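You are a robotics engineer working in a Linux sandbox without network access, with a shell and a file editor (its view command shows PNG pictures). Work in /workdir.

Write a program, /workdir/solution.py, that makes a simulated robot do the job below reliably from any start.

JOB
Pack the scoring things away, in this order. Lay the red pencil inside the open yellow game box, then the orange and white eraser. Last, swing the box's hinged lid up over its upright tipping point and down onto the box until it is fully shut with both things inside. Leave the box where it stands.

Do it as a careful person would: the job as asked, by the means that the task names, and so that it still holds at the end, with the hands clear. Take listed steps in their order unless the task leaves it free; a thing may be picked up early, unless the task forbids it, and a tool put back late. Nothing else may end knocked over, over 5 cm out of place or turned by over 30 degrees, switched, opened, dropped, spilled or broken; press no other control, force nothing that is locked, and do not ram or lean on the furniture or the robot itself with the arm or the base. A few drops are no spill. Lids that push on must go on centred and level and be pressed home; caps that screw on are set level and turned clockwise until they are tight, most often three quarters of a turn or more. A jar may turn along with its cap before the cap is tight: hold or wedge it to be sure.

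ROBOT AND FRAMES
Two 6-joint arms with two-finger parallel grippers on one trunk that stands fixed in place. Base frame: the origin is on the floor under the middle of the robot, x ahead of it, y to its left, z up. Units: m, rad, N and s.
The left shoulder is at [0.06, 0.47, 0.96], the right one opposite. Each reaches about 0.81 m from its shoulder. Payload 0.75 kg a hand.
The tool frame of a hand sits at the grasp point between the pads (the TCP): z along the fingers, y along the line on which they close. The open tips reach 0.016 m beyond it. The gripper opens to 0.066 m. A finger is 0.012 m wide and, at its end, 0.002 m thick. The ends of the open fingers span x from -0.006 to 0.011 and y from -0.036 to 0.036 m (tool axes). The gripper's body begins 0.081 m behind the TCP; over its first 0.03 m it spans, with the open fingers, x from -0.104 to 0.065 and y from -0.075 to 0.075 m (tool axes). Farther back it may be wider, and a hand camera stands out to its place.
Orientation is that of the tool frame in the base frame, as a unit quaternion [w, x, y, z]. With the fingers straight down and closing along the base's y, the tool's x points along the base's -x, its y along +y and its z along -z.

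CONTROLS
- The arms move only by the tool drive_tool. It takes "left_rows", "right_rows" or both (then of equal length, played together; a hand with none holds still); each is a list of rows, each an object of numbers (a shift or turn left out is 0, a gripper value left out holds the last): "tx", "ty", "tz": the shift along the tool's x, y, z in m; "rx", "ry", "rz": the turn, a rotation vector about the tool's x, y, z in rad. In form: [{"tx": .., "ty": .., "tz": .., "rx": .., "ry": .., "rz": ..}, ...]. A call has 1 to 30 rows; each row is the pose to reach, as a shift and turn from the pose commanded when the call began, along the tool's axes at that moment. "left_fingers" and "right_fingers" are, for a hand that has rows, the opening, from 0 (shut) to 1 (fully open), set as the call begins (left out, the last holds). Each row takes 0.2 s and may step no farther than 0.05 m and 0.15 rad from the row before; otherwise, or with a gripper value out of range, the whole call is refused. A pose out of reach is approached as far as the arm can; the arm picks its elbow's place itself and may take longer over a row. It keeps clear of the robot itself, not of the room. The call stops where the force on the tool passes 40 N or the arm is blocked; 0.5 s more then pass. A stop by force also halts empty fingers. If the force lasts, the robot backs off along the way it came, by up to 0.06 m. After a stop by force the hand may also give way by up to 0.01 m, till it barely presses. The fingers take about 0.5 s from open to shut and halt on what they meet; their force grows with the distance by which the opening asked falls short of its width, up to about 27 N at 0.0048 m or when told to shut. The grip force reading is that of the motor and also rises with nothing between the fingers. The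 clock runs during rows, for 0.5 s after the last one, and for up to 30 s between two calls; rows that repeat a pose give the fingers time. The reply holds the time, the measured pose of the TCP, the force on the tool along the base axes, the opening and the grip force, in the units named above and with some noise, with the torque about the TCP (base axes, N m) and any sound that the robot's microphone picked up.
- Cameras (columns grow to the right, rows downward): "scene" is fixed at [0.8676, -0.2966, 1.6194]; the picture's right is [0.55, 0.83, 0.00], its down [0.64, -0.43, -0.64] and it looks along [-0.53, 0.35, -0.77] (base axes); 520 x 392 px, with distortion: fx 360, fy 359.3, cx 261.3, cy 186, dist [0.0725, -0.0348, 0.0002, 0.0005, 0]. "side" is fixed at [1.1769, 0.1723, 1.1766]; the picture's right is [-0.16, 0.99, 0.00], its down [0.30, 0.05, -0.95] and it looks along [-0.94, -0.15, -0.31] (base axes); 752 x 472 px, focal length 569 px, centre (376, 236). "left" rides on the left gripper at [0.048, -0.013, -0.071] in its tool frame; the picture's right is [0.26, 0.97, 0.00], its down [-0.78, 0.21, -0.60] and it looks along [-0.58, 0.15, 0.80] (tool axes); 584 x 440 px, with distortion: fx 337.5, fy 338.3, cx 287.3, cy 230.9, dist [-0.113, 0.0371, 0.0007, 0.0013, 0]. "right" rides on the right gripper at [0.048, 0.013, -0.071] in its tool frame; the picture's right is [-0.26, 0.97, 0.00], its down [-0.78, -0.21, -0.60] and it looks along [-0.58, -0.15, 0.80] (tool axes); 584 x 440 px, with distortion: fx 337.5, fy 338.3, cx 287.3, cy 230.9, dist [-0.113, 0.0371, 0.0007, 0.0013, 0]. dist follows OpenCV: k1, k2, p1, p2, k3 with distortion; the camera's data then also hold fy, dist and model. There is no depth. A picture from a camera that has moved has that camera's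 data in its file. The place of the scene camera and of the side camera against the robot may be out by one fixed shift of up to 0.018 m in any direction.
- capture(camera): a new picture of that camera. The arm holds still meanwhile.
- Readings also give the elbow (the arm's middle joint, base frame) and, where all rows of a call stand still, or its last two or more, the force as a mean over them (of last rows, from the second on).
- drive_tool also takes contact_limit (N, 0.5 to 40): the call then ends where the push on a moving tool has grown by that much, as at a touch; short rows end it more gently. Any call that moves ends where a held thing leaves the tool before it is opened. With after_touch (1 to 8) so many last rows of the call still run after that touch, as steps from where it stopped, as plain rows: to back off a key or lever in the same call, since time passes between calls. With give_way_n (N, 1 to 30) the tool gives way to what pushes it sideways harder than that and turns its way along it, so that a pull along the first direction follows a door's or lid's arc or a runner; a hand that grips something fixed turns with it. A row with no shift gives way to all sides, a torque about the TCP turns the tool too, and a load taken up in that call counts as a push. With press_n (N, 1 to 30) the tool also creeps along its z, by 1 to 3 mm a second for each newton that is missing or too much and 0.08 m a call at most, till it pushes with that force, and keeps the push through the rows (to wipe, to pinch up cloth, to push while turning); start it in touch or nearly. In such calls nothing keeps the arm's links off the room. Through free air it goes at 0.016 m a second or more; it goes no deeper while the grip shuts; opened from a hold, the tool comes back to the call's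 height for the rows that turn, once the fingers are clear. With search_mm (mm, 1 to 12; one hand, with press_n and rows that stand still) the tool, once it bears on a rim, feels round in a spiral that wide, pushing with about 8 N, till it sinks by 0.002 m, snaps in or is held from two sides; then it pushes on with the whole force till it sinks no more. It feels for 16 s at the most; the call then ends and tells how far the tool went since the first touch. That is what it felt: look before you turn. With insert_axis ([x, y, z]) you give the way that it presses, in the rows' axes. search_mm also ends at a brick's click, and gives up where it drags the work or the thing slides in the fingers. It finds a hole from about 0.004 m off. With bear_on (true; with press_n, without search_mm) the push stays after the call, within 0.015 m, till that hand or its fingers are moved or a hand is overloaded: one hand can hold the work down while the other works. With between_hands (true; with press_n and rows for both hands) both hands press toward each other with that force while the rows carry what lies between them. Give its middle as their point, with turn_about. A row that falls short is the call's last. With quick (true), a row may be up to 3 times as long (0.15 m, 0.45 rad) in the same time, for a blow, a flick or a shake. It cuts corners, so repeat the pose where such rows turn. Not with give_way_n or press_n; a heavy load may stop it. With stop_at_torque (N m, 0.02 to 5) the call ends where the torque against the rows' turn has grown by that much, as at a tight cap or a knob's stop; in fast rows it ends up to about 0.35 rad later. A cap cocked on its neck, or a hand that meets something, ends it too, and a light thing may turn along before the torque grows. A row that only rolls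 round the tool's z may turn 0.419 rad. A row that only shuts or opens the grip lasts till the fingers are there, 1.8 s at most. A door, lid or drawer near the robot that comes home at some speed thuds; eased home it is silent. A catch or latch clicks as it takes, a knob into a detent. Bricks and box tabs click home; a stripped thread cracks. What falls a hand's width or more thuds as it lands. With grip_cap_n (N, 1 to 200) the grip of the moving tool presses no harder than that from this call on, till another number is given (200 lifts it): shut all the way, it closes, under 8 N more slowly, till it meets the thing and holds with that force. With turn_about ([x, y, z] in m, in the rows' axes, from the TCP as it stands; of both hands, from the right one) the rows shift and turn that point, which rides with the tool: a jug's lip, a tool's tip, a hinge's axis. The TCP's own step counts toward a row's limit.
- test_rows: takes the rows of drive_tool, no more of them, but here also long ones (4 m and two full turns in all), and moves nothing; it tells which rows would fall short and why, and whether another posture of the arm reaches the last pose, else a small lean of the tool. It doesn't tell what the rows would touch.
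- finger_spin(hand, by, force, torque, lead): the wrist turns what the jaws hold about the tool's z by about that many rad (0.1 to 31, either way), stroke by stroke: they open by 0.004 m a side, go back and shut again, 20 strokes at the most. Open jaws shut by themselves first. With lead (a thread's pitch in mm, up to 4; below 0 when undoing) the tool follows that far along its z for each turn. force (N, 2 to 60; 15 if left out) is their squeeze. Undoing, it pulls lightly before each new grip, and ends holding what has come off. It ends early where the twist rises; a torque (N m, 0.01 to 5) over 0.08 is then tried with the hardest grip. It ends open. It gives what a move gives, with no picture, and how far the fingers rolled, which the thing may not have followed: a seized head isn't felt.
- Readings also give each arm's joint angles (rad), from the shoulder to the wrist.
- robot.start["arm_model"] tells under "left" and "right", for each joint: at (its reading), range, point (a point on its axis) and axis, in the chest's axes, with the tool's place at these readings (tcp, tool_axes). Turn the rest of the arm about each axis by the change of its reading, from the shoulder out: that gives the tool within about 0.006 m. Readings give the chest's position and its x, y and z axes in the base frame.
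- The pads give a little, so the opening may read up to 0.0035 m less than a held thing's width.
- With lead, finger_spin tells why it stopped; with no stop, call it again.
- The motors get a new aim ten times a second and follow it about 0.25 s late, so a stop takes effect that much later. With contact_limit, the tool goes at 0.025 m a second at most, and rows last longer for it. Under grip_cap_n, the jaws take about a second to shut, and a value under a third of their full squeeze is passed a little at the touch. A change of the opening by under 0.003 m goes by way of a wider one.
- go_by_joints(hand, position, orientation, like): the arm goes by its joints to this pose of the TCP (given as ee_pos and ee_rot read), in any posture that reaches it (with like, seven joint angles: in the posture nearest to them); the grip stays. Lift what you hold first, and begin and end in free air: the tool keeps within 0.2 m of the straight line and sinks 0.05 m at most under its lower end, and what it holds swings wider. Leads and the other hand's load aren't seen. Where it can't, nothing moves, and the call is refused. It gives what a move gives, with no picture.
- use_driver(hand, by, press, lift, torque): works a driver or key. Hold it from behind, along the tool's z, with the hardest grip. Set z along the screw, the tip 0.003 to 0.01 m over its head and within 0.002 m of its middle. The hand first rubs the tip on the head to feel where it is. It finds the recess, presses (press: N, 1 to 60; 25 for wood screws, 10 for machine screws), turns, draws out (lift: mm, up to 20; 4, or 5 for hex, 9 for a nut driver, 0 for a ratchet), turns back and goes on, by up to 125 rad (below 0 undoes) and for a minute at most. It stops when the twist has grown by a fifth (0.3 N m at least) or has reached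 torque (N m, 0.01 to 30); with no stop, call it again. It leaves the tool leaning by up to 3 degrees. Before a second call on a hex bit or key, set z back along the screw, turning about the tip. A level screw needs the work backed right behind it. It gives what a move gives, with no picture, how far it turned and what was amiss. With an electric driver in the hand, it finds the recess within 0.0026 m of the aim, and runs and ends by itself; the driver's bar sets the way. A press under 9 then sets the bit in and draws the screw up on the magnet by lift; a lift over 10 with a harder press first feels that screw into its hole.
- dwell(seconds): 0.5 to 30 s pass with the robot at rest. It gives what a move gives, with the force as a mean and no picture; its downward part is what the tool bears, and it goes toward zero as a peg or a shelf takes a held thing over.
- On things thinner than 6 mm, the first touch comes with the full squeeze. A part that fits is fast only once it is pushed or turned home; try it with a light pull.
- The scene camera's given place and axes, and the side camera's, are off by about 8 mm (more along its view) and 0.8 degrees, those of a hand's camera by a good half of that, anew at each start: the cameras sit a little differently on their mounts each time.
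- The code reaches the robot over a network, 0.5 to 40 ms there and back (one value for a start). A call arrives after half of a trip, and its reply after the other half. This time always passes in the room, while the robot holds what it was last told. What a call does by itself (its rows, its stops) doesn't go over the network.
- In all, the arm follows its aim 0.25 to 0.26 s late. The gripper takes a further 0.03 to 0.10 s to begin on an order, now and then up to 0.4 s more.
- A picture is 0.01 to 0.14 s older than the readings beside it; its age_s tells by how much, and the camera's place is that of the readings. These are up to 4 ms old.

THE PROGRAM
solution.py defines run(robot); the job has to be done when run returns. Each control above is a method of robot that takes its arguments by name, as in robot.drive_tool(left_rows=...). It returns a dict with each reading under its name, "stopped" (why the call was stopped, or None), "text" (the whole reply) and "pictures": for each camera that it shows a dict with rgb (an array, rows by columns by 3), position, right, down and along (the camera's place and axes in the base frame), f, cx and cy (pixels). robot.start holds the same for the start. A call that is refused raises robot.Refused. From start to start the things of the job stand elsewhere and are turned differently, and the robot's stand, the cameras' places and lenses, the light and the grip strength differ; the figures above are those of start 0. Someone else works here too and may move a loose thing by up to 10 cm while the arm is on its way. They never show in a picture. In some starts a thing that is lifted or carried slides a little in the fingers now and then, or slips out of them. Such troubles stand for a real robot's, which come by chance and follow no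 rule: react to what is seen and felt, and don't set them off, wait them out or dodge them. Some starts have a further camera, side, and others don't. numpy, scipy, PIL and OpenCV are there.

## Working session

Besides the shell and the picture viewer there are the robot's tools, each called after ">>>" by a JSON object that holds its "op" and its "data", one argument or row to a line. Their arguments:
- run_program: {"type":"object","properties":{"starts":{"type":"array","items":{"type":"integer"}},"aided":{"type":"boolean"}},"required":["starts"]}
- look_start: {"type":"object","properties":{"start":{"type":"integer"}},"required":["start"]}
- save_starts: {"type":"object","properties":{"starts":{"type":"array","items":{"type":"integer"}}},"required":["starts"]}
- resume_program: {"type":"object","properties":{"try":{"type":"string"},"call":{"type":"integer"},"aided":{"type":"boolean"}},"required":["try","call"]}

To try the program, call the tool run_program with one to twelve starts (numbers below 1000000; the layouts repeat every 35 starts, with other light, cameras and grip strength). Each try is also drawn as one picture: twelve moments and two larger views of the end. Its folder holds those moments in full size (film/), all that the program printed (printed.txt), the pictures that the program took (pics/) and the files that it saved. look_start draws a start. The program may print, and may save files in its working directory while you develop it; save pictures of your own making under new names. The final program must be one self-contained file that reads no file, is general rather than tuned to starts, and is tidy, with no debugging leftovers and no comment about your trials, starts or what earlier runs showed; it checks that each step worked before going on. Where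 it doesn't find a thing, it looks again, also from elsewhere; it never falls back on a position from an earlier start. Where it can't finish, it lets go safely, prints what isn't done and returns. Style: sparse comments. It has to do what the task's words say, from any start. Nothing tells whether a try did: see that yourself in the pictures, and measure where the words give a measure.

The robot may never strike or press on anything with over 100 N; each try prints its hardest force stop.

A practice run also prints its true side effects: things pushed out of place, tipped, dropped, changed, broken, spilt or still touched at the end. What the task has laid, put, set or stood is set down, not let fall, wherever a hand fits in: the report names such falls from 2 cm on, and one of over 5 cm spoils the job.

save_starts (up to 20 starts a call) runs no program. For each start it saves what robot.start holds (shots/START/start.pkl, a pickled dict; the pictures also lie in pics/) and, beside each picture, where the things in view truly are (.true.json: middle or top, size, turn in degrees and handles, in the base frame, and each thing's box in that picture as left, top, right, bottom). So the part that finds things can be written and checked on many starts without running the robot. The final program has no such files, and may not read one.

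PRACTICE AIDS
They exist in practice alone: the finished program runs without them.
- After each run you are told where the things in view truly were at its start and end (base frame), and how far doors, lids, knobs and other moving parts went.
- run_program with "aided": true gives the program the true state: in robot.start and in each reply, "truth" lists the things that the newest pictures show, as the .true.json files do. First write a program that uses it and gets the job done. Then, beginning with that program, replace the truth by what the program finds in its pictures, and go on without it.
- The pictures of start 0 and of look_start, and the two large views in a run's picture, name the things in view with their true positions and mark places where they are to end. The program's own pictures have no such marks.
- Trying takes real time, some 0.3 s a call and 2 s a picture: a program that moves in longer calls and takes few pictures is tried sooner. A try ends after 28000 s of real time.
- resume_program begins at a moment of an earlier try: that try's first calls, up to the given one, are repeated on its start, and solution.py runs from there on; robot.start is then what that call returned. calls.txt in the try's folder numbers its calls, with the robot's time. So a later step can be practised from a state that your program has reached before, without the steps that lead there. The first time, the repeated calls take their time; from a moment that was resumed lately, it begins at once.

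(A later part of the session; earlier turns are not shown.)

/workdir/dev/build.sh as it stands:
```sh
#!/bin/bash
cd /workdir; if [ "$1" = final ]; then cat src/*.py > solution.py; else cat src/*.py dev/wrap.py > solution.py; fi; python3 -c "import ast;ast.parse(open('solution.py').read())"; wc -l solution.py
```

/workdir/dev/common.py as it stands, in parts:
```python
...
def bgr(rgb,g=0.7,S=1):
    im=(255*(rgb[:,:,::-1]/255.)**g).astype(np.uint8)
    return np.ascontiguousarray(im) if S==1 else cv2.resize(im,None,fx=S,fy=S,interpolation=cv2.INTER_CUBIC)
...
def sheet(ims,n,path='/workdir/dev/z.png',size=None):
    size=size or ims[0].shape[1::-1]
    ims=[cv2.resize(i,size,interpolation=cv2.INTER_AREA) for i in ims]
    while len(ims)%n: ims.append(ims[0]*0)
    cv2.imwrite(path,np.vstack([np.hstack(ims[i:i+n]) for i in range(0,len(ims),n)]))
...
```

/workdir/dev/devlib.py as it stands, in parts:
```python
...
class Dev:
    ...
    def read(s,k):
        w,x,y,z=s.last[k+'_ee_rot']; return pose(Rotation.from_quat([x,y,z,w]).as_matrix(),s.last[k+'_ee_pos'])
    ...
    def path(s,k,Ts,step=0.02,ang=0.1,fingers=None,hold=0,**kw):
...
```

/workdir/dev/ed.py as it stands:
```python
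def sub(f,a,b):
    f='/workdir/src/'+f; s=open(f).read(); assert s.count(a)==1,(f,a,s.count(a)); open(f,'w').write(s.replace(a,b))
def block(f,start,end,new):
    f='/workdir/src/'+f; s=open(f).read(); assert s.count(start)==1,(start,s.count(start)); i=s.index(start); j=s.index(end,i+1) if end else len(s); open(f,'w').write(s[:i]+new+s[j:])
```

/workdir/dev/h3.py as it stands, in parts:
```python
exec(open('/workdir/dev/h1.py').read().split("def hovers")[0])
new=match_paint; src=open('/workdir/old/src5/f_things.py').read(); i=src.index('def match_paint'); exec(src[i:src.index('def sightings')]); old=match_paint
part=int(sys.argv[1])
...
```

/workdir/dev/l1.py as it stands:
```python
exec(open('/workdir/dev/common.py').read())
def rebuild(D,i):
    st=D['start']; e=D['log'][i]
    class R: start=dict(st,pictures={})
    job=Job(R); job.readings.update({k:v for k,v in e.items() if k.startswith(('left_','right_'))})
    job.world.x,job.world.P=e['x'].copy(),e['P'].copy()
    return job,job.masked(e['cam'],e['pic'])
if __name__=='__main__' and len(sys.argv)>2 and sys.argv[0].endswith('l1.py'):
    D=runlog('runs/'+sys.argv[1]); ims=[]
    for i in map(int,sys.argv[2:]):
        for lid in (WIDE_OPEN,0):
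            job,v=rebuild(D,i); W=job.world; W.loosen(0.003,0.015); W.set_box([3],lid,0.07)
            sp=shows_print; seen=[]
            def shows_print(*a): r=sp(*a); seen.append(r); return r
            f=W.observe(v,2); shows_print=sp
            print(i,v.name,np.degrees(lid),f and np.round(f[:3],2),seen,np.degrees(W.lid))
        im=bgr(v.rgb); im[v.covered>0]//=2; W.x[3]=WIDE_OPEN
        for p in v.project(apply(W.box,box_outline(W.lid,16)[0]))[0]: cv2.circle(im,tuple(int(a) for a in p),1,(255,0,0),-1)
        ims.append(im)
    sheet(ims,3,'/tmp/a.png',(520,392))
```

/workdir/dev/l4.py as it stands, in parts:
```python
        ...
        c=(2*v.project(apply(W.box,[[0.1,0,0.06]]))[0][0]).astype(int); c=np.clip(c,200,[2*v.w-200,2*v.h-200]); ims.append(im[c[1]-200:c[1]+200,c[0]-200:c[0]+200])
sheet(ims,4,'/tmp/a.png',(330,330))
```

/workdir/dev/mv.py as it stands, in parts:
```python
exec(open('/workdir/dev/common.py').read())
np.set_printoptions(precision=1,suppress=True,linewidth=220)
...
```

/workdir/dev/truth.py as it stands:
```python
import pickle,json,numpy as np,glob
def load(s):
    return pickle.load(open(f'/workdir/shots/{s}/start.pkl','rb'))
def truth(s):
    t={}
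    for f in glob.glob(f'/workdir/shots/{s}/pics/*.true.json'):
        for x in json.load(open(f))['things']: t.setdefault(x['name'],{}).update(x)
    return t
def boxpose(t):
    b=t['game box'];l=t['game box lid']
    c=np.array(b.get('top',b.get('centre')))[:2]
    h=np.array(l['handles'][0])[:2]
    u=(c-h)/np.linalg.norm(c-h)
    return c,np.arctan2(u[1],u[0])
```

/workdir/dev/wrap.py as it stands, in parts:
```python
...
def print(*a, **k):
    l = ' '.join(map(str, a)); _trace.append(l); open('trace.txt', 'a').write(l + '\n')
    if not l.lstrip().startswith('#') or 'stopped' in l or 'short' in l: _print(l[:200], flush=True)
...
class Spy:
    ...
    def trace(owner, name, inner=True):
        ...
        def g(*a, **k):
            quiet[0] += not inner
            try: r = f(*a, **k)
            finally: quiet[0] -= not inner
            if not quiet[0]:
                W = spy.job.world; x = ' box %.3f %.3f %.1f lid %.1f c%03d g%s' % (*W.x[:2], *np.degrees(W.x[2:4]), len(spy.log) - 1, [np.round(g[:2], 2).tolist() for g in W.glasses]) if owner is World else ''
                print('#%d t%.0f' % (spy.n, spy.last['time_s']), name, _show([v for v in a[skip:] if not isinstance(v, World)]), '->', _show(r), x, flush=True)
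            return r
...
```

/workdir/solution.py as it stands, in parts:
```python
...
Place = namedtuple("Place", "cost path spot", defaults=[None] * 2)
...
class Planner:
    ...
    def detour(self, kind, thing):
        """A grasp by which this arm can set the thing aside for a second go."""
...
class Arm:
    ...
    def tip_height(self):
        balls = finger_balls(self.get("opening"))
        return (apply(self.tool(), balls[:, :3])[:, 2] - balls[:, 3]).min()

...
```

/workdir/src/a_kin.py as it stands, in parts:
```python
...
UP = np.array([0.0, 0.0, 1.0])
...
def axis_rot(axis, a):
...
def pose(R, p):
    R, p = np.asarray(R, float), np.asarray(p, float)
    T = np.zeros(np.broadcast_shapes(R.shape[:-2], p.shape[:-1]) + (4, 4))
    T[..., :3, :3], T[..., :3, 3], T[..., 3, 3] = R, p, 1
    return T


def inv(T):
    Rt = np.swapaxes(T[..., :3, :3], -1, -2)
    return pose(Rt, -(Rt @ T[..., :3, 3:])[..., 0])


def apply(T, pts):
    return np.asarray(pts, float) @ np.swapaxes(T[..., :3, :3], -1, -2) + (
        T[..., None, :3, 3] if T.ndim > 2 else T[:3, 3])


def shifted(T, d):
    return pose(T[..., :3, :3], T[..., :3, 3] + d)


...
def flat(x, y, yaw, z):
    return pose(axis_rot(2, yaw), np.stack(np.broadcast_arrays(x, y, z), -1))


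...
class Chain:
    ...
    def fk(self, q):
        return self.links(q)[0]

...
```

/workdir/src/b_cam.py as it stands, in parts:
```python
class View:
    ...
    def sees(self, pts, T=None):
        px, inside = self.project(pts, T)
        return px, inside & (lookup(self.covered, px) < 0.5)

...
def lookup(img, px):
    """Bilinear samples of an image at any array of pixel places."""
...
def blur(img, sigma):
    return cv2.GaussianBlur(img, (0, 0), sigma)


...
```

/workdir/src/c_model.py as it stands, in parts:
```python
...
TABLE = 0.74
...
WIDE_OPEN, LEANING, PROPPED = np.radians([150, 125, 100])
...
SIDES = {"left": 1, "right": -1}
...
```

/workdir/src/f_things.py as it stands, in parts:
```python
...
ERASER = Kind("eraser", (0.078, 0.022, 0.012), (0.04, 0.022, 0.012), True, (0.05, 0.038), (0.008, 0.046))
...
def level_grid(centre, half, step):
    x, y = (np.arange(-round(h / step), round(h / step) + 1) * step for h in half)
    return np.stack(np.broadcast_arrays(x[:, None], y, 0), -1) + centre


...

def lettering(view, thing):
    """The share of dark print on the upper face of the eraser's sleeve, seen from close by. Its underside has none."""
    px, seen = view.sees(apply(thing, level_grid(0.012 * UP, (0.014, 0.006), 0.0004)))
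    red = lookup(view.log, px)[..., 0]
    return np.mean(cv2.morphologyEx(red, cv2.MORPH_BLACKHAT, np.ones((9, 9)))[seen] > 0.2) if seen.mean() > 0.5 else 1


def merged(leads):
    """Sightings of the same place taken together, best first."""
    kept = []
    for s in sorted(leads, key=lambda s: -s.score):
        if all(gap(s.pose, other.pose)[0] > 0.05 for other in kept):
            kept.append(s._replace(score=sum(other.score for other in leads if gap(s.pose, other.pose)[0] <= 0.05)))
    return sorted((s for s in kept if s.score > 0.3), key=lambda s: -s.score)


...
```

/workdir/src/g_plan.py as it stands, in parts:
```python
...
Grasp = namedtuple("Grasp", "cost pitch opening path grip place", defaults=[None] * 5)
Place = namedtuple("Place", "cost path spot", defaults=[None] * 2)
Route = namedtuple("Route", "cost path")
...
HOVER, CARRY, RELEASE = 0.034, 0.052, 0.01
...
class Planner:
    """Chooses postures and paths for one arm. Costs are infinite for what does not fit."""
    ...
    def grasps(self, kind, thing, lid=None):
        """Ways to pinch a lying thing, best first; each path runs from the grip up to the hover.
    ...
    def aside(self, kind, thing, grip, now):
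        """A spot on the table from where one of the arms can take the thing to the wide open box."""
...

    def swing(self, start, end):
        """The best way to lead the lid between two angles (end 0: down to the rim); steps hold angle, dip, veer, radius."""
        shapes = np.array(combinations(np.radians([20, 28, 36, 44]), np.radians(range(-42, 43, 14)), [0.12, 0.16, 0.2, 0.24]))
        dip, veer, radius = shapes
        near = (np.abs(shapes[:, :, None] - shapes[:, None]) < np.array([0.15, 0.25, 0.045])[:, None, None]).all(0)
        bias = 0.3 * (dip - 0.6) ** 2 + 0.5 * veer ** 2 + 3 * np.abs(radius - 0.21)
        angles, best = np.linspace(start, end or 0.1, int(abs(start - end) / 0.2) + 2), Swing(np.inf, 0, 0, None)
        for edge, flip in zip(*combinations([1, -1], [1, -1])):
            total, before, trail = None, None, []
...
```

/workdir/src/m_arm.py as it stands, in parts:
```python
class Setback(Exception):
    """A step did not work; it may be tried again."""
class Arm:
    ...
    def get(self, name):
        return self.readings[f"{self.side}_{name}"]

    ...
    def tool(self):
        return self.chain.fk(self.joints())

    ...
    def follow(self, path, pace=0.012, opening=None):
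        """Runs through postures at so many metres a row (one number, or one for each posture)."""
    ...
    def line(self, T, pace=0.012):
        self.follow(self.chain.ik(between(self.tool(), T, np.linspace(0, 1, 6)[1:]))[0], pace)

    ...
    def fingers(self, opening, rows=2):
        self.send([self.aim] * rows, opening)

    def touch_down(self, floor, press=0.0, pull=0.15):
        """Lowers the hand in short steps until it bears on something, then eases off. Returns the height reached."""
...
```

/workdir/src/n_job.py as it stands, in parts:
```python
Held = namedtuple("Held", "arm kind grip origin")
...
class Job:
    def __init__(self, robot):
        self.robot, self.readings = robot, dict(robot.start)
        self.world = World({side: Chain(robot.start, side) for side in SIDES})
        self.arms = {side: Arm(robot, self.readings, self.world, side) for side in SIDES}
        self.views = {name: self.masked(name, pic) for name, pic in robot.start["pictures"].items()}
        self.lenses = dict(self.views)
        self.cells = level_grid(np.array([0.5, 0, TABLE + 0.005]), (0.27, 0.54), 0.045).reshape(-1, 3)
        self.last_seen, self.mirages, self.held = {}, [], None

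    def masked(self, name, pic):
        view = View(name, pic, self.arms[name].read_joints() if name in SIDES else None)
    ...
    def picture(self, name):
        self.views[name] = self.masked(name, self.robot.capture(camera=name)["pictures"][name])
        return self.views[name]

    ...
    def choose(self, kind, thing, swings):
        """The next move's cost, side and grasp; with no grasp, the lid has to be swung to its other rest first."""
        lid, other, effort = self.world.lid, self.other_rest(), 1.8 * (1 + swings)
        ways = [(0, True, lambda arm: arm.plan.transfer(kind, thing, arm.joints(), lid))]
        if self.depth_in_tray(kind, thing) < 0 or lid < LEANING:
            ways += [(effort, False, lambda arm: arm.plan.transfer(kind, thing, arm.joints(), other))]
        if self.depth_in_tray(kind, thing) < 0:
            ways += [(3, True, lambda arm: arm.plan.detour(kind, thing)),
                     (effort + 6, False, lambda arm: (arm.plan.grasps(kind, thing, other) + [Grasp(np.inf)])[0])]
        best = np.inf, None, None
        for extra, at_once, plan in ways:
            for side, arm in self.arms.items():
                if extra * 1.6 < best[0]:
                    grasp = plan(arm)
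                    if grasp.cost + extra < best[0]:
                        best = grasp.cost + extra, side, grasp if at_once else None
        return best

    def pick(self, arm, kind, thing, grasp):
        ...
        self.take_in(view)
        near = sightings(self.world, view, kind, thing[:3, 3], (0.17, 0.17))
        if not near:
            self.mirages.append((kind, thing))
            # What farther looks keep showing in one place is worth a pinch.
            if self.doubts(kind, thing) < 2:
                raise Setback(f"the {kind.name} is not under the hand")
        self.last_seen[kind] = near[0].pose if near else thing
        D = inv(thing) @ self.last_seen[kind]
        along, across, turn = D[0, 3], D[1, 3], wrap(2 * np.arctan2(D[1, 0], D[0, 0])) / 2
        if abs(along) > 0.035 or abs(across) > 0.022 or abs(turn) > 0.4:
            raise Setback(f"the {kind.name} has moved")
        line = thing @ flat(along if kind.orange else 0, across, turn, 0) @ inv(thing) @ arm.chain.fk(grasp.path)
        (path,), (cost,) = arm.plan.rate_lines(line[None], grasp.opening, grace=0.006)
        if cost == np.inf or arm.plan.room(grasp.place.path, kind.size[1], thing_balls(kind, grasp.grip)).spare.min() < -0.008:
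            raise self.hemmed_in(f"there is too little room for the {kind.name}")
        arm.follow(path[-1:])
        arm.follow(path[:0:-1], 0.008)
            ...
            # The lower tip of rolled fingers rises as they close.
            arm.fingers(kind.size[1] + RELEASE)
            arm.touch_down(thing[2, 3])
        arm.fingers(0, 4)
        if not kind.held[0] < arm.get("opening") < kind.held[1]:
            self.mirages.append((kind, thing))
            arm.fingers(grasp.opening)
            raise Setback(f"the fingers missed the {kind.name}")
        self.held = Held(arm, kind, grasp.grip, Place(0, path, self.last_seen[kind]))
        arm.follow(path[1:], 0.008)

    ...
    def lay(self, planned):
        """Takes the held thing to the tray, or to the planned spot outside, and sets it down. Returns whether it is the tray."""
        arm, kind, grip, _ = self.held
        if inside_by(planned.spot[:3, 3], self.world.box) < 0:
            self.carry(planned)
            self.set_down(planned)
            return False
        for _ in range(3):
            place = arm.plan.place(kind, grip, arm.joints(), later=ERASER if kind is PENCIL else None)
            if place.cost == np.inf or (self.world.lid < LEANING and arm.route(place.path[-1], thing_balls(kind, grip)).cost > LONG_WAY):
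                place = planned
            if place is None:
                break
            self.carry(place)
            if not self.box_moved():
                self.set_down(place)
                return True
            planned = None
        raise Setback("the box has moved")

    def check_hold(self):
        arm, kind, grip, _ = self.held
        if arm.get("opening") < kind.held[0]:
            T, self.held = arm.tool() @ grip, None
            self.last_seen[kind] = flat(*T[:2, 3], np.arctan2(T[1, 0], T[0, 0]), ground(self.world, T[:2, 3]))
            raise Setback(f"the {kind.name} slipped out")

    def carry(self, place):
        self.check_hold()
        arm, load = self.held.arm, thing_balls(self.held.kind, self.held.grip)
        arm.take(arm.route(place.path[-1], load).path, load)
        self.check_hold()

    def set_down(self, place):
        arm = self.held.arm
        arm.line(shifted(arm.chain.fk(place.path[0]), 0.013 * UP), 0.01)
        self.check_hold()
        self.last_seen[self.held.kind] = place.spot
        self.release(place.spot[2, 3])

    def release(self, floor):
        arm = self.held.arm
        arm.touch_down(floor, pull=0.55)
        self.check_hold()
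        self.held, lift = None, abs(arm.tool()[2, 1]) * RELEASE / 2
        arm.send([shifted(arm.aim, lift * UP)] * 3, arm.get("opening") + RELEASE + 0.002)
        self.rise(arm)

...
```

```bash
cd /workdir; python3 - <<'E'
exec(open('dev/ed.py').read())
block('f_things.py','def lettering(view, thing):','def merged(leads):','''def plain_sleeve(view, thing):
    """Whether a close picture shows the eraser's underside, which has no lettering."""
    px, seen = view.sees(apply(thing, level_grid(0.012 * UP, (0.013, 0.006), 0.0004)))
    top = lookup(view.log, px)
    return seen.all() and np.percentile(np.abs(top - cv2.blur(top, (9, 9))).max(-1), 90) < 0.028


''')
sub('g_plan.py','''Place = namedtuple("Place", "cost path spot", defaults=[None] * 2)''','''Place = namedtuple("Place", "cost path spot upended", defaults=[None] * 3)''')
sub('g_plan.py','''    def swing(self, start, end):''','''    def turnover(self, kind, thing):
        """A grasp that leans over one end of the thing, so that the hand can stand it on the other."""
        best, upended = Grasp(np.inf), pose(axis_rot(1, -PROPPED), [0.03, 0, 0.035])
        for end in thing @ flat(0, 0, np.array([0, np.pi]), 0) @ flat(0.014, 0, 0, 0):
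            leaning = {g.pitch: g for g in self.grasps(kind, end)[::-1] if self.chain.fk(g.path[0])[:3, 2] @ end[:3, 0] < -0.55}
            for grasp in leaning.values():
                place = self.aside(kind, thing, inv(upended @ inv(end) @ self.chain.fk(grasp.path[0])), grasp.path[-1])
                if grasp.cost + place.cost < best.cost:
                    best = grasp._replace(cost=grasp.cost + place.cost, place=place._replace(upended=True))
        return best

    def swing(self, start, end):''')
sub('n_job.py','''        self.last_seen, self.mirages, self.held = {}, [], None
''','''        self.last_seen, self.mirages, self.held = {}, [], None
        self.turns_left, self.face_down = 0, False
''')
sub('n_job.py','''        best = np.inf, None, None
        for extra, at_once, plan in ways:
''','''        if self.face_down:
            ways.insert(0, (-100, True, lambda arm: arm.plan.turnover(kind, thing)))
        best = np.inf, None, None
        for extra, at_once, plan in ways:
''')
sub('n_job.py','''        D = inv(thing) @ self.last_seen[kind]
''','''        if near and self.turns_left and not self.face_down and plain_sleeve(view, near[0].pose):
            self.face_down = True
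            raise Setback(f"the {kind.name} lies face down")
        D = inv(thing) @ self.last_seen[kind]
''')
sub('n_job.py','''            self.carry(planned)
            self.set_down(planned)
            return False
''','''            self.carry(planned)
            (self.tip_over if planned.upended else self.set_down)(planned)
            return False
''')
sub('n_job.py','''            raise Setback(f"the {kind.name} slipped out")
''','''            self.turns_left, self.face_down = 2 * kind.orange, False
            raise Setback(f"the {kind.name} slipped out")
''')
sub('n_job.py','''    def release(self, floor):''','''    def tip_over(self, place):
        """Stands the held thing on its end and leans it on over, till it lies down on its other face."""
        arm = self.held.arm
        arm.follow(place.path[1:2], 0.008)
        arm.touch_down(TABLE + 0.03, pull=0)
        arm.line(shifted(arm.tool(), -0.02 * place.spot[:3, 0] - 0.004 * UP), 0.004)
        self.check_hold()
        self.last_seen[self.held.kind], self.held = place.spot, None
        self.turns_left, self.face_down = self.turns_left - 1, False
        arm.fingers(arm.get("opening") + RELEASE, 4)
        arm.follow(place.path[-1:])

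    def release(self, floor):''')
E
cat > dev/t1.py <<'E'
exec(open('/workdir/dev/l1.py').read().split("if __name__")[0])
import re
for d in sorted(glob.glob('runs/02[45]*')):
    D=pickle.load(open(d+'/log.pkl','rb'))
    m=re.search(r'#(\d+) t\d+ locate \[eraser\] -> \(([-\d. ]+)\)',open(d+'/trace.txt').read())
    i=min(k for k,e in enumerate(D['log']) if e['n']>int(m[1])); e=D['log'][i]
    e['pic']['rgb']=np.ascontiguousarray(cv2.imread(d+'/'+e['file'])[:,:,::-1])
    job,v=rebuild(D,i); W=job.world
    x,y,z,a=map(float,m[2].split()); T=flat(x,y,np.radians(a),z); t=time.time()
    print(d[5:],m[2],[(s,round(g.cost,1),g.pitch and round(np.degrees(g.pitch))) for s in SIDES for g in [Planner(W,s).turnover(ERASER,T)]],round(time.time()-t,1),flush=True)
E
python3 dev/t1.py
```

```text
024_start234 0.651 0.312 0.740 140 [('left', np.float64(8.0), 40), ('right', inf, None)] 0.5
024_start235 0.529 0.335 0.740 26 [('left', np.float64(3.5), 40), ('right', inf, None)] 0.9
024_start236 0.475 0.201 0.740 -106 [('left', np.float64(3.6), 40), ('right', inf, None)] 0.6
024_start237 0.484 0.286 0.740 -130 [('left', np.float64(4.3), 40), ('right', inf, None)] 0.9
024_start238 0.345 0.267 0.740 148 [('left', np.float64(5.6), 40), ('right', inf, None)] 1.3
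024_start239 0.388 0.338 0.740 152 [('left', np.float64(4.5), 40), ('right', inf, None)] 1.5
024_start240 0.378 0.288 0.740 176 [('left', np.float64(4.0), 40), ('right', inf, None)] 1.5
024_start241 0.450 0.282 0.740 152 [('left', np.float64(6.6), 40), ('right', inf, None)] 0.9
024_start242 0.509 0.211 0.740 14 [('left', inf, None), ('right', inf, None)] 0.2
024_start243 0.412 0.159 0.740 -76 [('left', inf, None), ('right', inf, None)] 0.2
024_start244 0.520 0.251 0.740 66 [('left', np.float64(4.0), 40), ('right', inf, None)] 1.0
024_start258 0.551 0.258 0.740 0 [('left', np.float64(4.4), 40), ('right', inf, None)] 0.7
025_start260 0.402 0.387 0.740 -106 [('left', np.float64(5.7), 40), ('right', inf, None)] 1.6
025_start261 0.436 0.222 0.740 24 [('left', inf, None), ('right', inf, None)] 3.3
025_start262 0.454 0.436 0.740 -102 [('left', np.float64(3.6), 40), ('right', inf, None)] 2.0
025_start263 0.324 0.289 0.740 -174 [('left', np.float64(3.7), 40), ('right', inf, None)] 0.9
025_start264 0.471 0.345 0.740 180 [('left', np.float64(3.7), 40), ('right', inf, None)] 1.1
025_start265 0.310 0.270 0.740 160 [('left', np.float64(4.3), 40), ('right', inf, None)] 0.8
025_start266 0.580 0.164 0.740 146 [('left', np.float64(5.8), -50), ('right', inf, None)] 0.4
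025_start267 0.442 0.288 0.740 46 [('left', np.float64(3.5), 40), ('right', inf, None)] 0.7
025_start268 0.434 0.315 0.740 -98 [('left', np.float64(3.6), 40), ('right', inf, None)] 0.7
025_start269 0.652 0.306 0.740 136 [('left', np.float64(7.9), 40), ('right', inf, None)] 0.4
025_start270 0.532 0.336 0.740 26 [('left', np.float64(3.5), 40), ('right', inf, None)] 0.8
025_start271 0.472 0.194 0.740 -104 [('left', np.float64(3.6), 40), ('right', inf, None)] 0.6
```

```bash
cd /workdir; python3 - <<'E'
exec(open('dev/ed.py').read())
sub('n_job.py','''        if self.face_down:
            ways.insert(0, (-100, True, lambda arm: arm.plan.turnover(kind, thing)))
        best = np.inf, None, None
''','''        turning = [(0, True, lambda arm: arm.plan.turnover(kind, thing)), (20, True, lambda arm: arm.plan.detour(kind, thing))]
        best = self.cheapest(turning if self.face_down else [])
        return best if best[0] < np.inf else self.cheapest(ways)

    def cheapest(self, ways):
        best = np.inf, None, None
''')
sub('n_job.py','''            self.face_down = True
''','''            self.turns_left, self.face_down = self.turns_left - 1, True
''')
sub('n_job.py','''        self.held = Held(arm, kind, grasp.grip, Place(0, path, self.last_seen[kind]))
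''','''        self.held, self.face_down = Held(arm, kind, grasp.grip, Place(0, path, self.last_seen[kind])), False
''')
sub('n_job.py','''            self.turns_left, self.face_down = 2 * kind.orange, False
''','''            self.turns_left = 3 if kind is ERASER else 0
''')
sub('n_job.py','''        self.turns_left, self.face_down = self.turns_left - 1, False
        arm.fingers(arm.get("opening") + RELEASE, 4)''','''        arm.fingers(arm.get("opening") + RELEASE, 4)''')
E
cat > dev/force.py <<'E'


_plain, _first, _pack = plain_sleeve, [True], Job.pack
def plain_sleeve(view, thing):
    r = _plain(view, thing); print('plain', r, 'forced' if _first else '')
    return _first.pop() if _first else r
def _forced(self, kind):
    if kind is ERASER: self.turns_left = 4
    _pack(self, kind)
Job.pack = _forced
_chk = Job.check_hold
def _snap(self):
    if 'tip_over' in [f.name for f in traceback.extract_stack()]: self.picture(self.held.arm.side); print('  over', self.held.arm.get('ft_force'), self.held.arm.get('opening'), round(self.held.arm.tip_height(), 4))
    _chk(self)
Job.check_hold = _snap
E
dev/build.sh; cat dev/force.py >> solution.py
```

```text
1763 solution.py
```

>>> {"op": "run_program", "data": {
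  "starts": [235,266,242]
}}

```text
start 235: the program ran to its end; ended at 894 s after 406 calls; force stops 0; side effects: eraser tipped; picture: runs/026_start235/film.png
truly, at the start (base frame, m): pencil middle [0.509, -0.191, 0.744], turned -160.0 degrees; game box top [0.49, 0.112, 0.743], turned 91.0 degrees; eraser middle [0.521, 0.33, 0.746], turned -153.0 degrees; game box lid middle [0.224, 0.108, 0.85], turned to 150.0 degrees (shut 0.0, open 150.0); yellow-backed silver whale card middle [0.453, -0.546, 0.746]; yellow-backed golden moth card middle [0.451, -0.547, 0.744]; yellow-backed red crane card middle [0.453, -0.548, 0.745]; yellow-backed night moth card middle [0.45, -0.547, 0.743]; yellow-backed sand crab card middle [0.448, -0.549, 0.742]; yellow-backed speckled hen card middle [0.452, -0.55, 0.744]; yellow-backed turtle card middle [0.446, -0.551, 0.741]; yellow-backed purple crab card middle [0.444, -0.549, 0.74]
truly, at the end (base frame, m): pencil middle [0.479, 0.102, 0.748], turned -180.0 degrees; game box top [0.492, 0.112, 0.743], turned 89.0 degrees; eraser middle [0.545, 0.34, 0.771], turned 30.0 degrees; game box lid middle [0.226, 0.115, 0.85], turned to 150.0 degrees (shut 0.0, open 150.0); yellow-backed silver whale card middle [0.453, -0.546, 0.746]; yellow-backed red crane card middle [0.453, -0.548, 0.745]; yellow-backed golden moth card middle [0.451, -0.547, 0.744]; yellow-backed speckled hen card middle [0.452, -0.55, 0.744]; yellow-backed sand crab card middle [0.448, -0.549, 0.742]; yellow-backed turtle card middle [0.446, -0.551, 0.741]; yellow-backed purple crab card middle [0.444, -0.549, 0.74]; yellow-backed starfish card middle [0.457, -0.553, 0.742]; yellow-backed dark blue hen card middle [0.456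, -0.554, 0.741]; blue-backed golden carp card middle [0.455, -0.652, 0.746]; blue-backed green carp card middle [0.458, -0.648, 0.745]; blue-backed grey heron card middle [0.458, -0.644, 0.744]
truly, parts that move: game box lid turns from 0 (shut) to 150 (open) degrees: 150 at the start, 98.6 to 150 on the way, 150 at the end
side True used True
plain False forced
eraser: the eraser lies face down
  over [12.1, -6.3, -9.4] 0.0206 0.7686
plain False 
eraser: the eraser has moved
plain False 
eraser: the eraser has moved
plain False 
eraser: the eraser has moved
plain False 
eraser: the eraser has moved
plain False 
eraser: the eraser has moved
eraser: the eraser is not under the hand
plain False 
eraser: the eraser has moved
plain False 
eraser: the eraser has moved
eraser: the eraser is not under the hand
plain False 
eraser: the eraser has moved
eraser: the eraser is not under the hand
plain False 
eraser: the eraser has moved
Not done: the eraser, the lid (the eraser is not in the box).
END t 893.8 calls 406 pics 142 cpu 166

start 266: the program ran to its end; ended at 318 s after 188 calls; force stops 0; side effects: eraser tipped; picture: runs/026_start266/film.png
truly, at the start (base frame, m): pencil middle [0.362, -0.311, 0.744], turned 63.0 degrees; game box top [0.46, -0.042, 0.743], turned -129.0 degrees; eraser middle [0.582, 0.158, 0.746], turned -34.0 degrees; game box lid middle [0.667, -0.209, 0.85], turned to 150.0 degrees (shut 0.0, open 150.0)
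truly, at the end (base frame, m): pencil middle [0.413, -0.057, 0.748], turned 139.0 degrees; game box top [0.461, -0.034, 0.743], turned -130.0 degrees; eraser middle [0.446, 0.001, 0.75], turned -40.0 degrees; game box lid middle [0.457, -0.03, 0.777], turned to -0.0 degrees (shut 0.0, open 150.0)
truly, parts that move: game box lid turns from 0 (shut) to 150 (open) degrees: 150 at the start, -0 to 150 on the way, -0 at the end; dial turns from 0 (shut) to 355 (open) degrees: 0 at the start, 0 to 0 on the way, 0 at the end
side True used False
pencil: the pencil has moved
plain False forced
eraser: the eraser lies face down
  over [11.6, -10.7, -9.2] 0.0206 0.7845
plain False 
END t 318.4 calls 188 pics 22 cpu 31

start 242: the program ran to its end; ended at 933 s after 453 calls; force stops 0; side effects: eraser tipped; picture: runs/026_start242/film.png
truly, at the start (base frame, m): pencil middle [0.366, -0.363, 0.744], turned -28.0 degrees; game box top [0.463, -0.035, 0.743], turned 22.0 degrees; eraser middle [0.499, 0.209, 0.746], turned -165.0 degrees; game box lid middle [0.365, 0.213, 0.85], turned to 150.0 degrees (shut 0.0, open 150.0)
truly, at the end (base frame, m): pencil middle [0.423, -0.052, 0.748], turned -69.0 degrees; game box top [0.464, -0.034, 0.743], turned 21.0 degrees; eraser middle [0.552, 0.309, 0.771], turned -86.0 degrees; game box lid middle [0.369, 0.215, 0.85], turned to 150.0 degrees (shut 0.0, open 150.0); yellow-backed silver whale card middle [0.353, -0.646, 0.746]; yellow-backed speckled hen card middle [0.352, -0.65, 0.744]; yellow-backed starfish card middle [0.357, -0.653, 0.742]; yellow-backed dark blue hen card middle [0.356, -0.654, 0.741]
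truly, parts that move: game box lid turns from 0 (shut) to 150 (open) degrees: 150 at the start, 99 to 150 on the way, 150 at the end
side True used False
plain False forced
eraser: the eraser lies face down
  over [9.4, -5.2, -10.5] 0.0206 0.7764
plain False 
eraser: the eraser has moved
plain True 
eraser: the eraser lies face down
plain True 
eraser: the eraser lies face down
plain True 
eraser: the eraser lies face down
  over [-11.3, -3.0, 7.9] 0.0207 0.7717
eraser: the eraser has moved
eraser: there is too little room for the eraser
Not done: the eraser, the lid (the eraser is not in the box).
END t 932.9 calls 453 pics 88 cpu 151
```

```bash
cd /workdir; cat > /tmp/e.py <<'E'
exec(open('/workdir/dev/common.py').read())
ims=[]
for d in sys.argv[1:]:
    D=pickle.load(open('runs/'+d+'/log.pkl','rb')); L=D['log']
    k=[i for i,e in enumerate(L) if 'tip_over' in e['tag']][0]
    nxt=[i for i,e in enumerate(L) if i>k and 'pick' in e['tag']][:1]
    for i in [k-1,k,k+1]+nxt:
        im=bgr(cv2.imread('runs/'+d+'/'+L[i]['file'])[:,:,::-1]); cv2.putText(im,d[4:]+' '+L[i]['file'][:4],(5,30),0,1,(0,255,0),2); ims.append(im)
sheet(ims,4,'/tmp/a.png',(330,248))
E
python3 /tmp/e.py 026_start235 026_start266 026_start242; cat dev/mv.py
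```

```text
exec(open('/workdir/dev/common.py').read())
np.set_printoptions(precision=1,suppress=True,linewidth=220)
D=pickle.load(open('runs/'+sys.argv[1]+'/log.pkl','rb')); a,b=int(sys.argv[2]),int(sys.argv[3])
for m in D['moves']:
    if a<=m['n']<=b:
        s=m['side']; r=m['r']; T=rd(r,s); d=(m['aim'][:3,3]-T[:3,3])*1e3
        print(m['n'],s,'/'.join(m['who'][-3:-1]),m['rows'],'t%.1f'%r['time_s'],'p',T[:3,3]*1e3,'z',np.round(T[:3,2],2).tolist(),'yz %.2f'%T[2,1],'aim-p',d,'F',np.array(r[s+'_ft_force']),'op %.4f g %.0f'%(r[s+'_opening'],r[s+'_grasp_force']),r['stopped'] and 'STOP' or '')
```

View /tmp/a.png

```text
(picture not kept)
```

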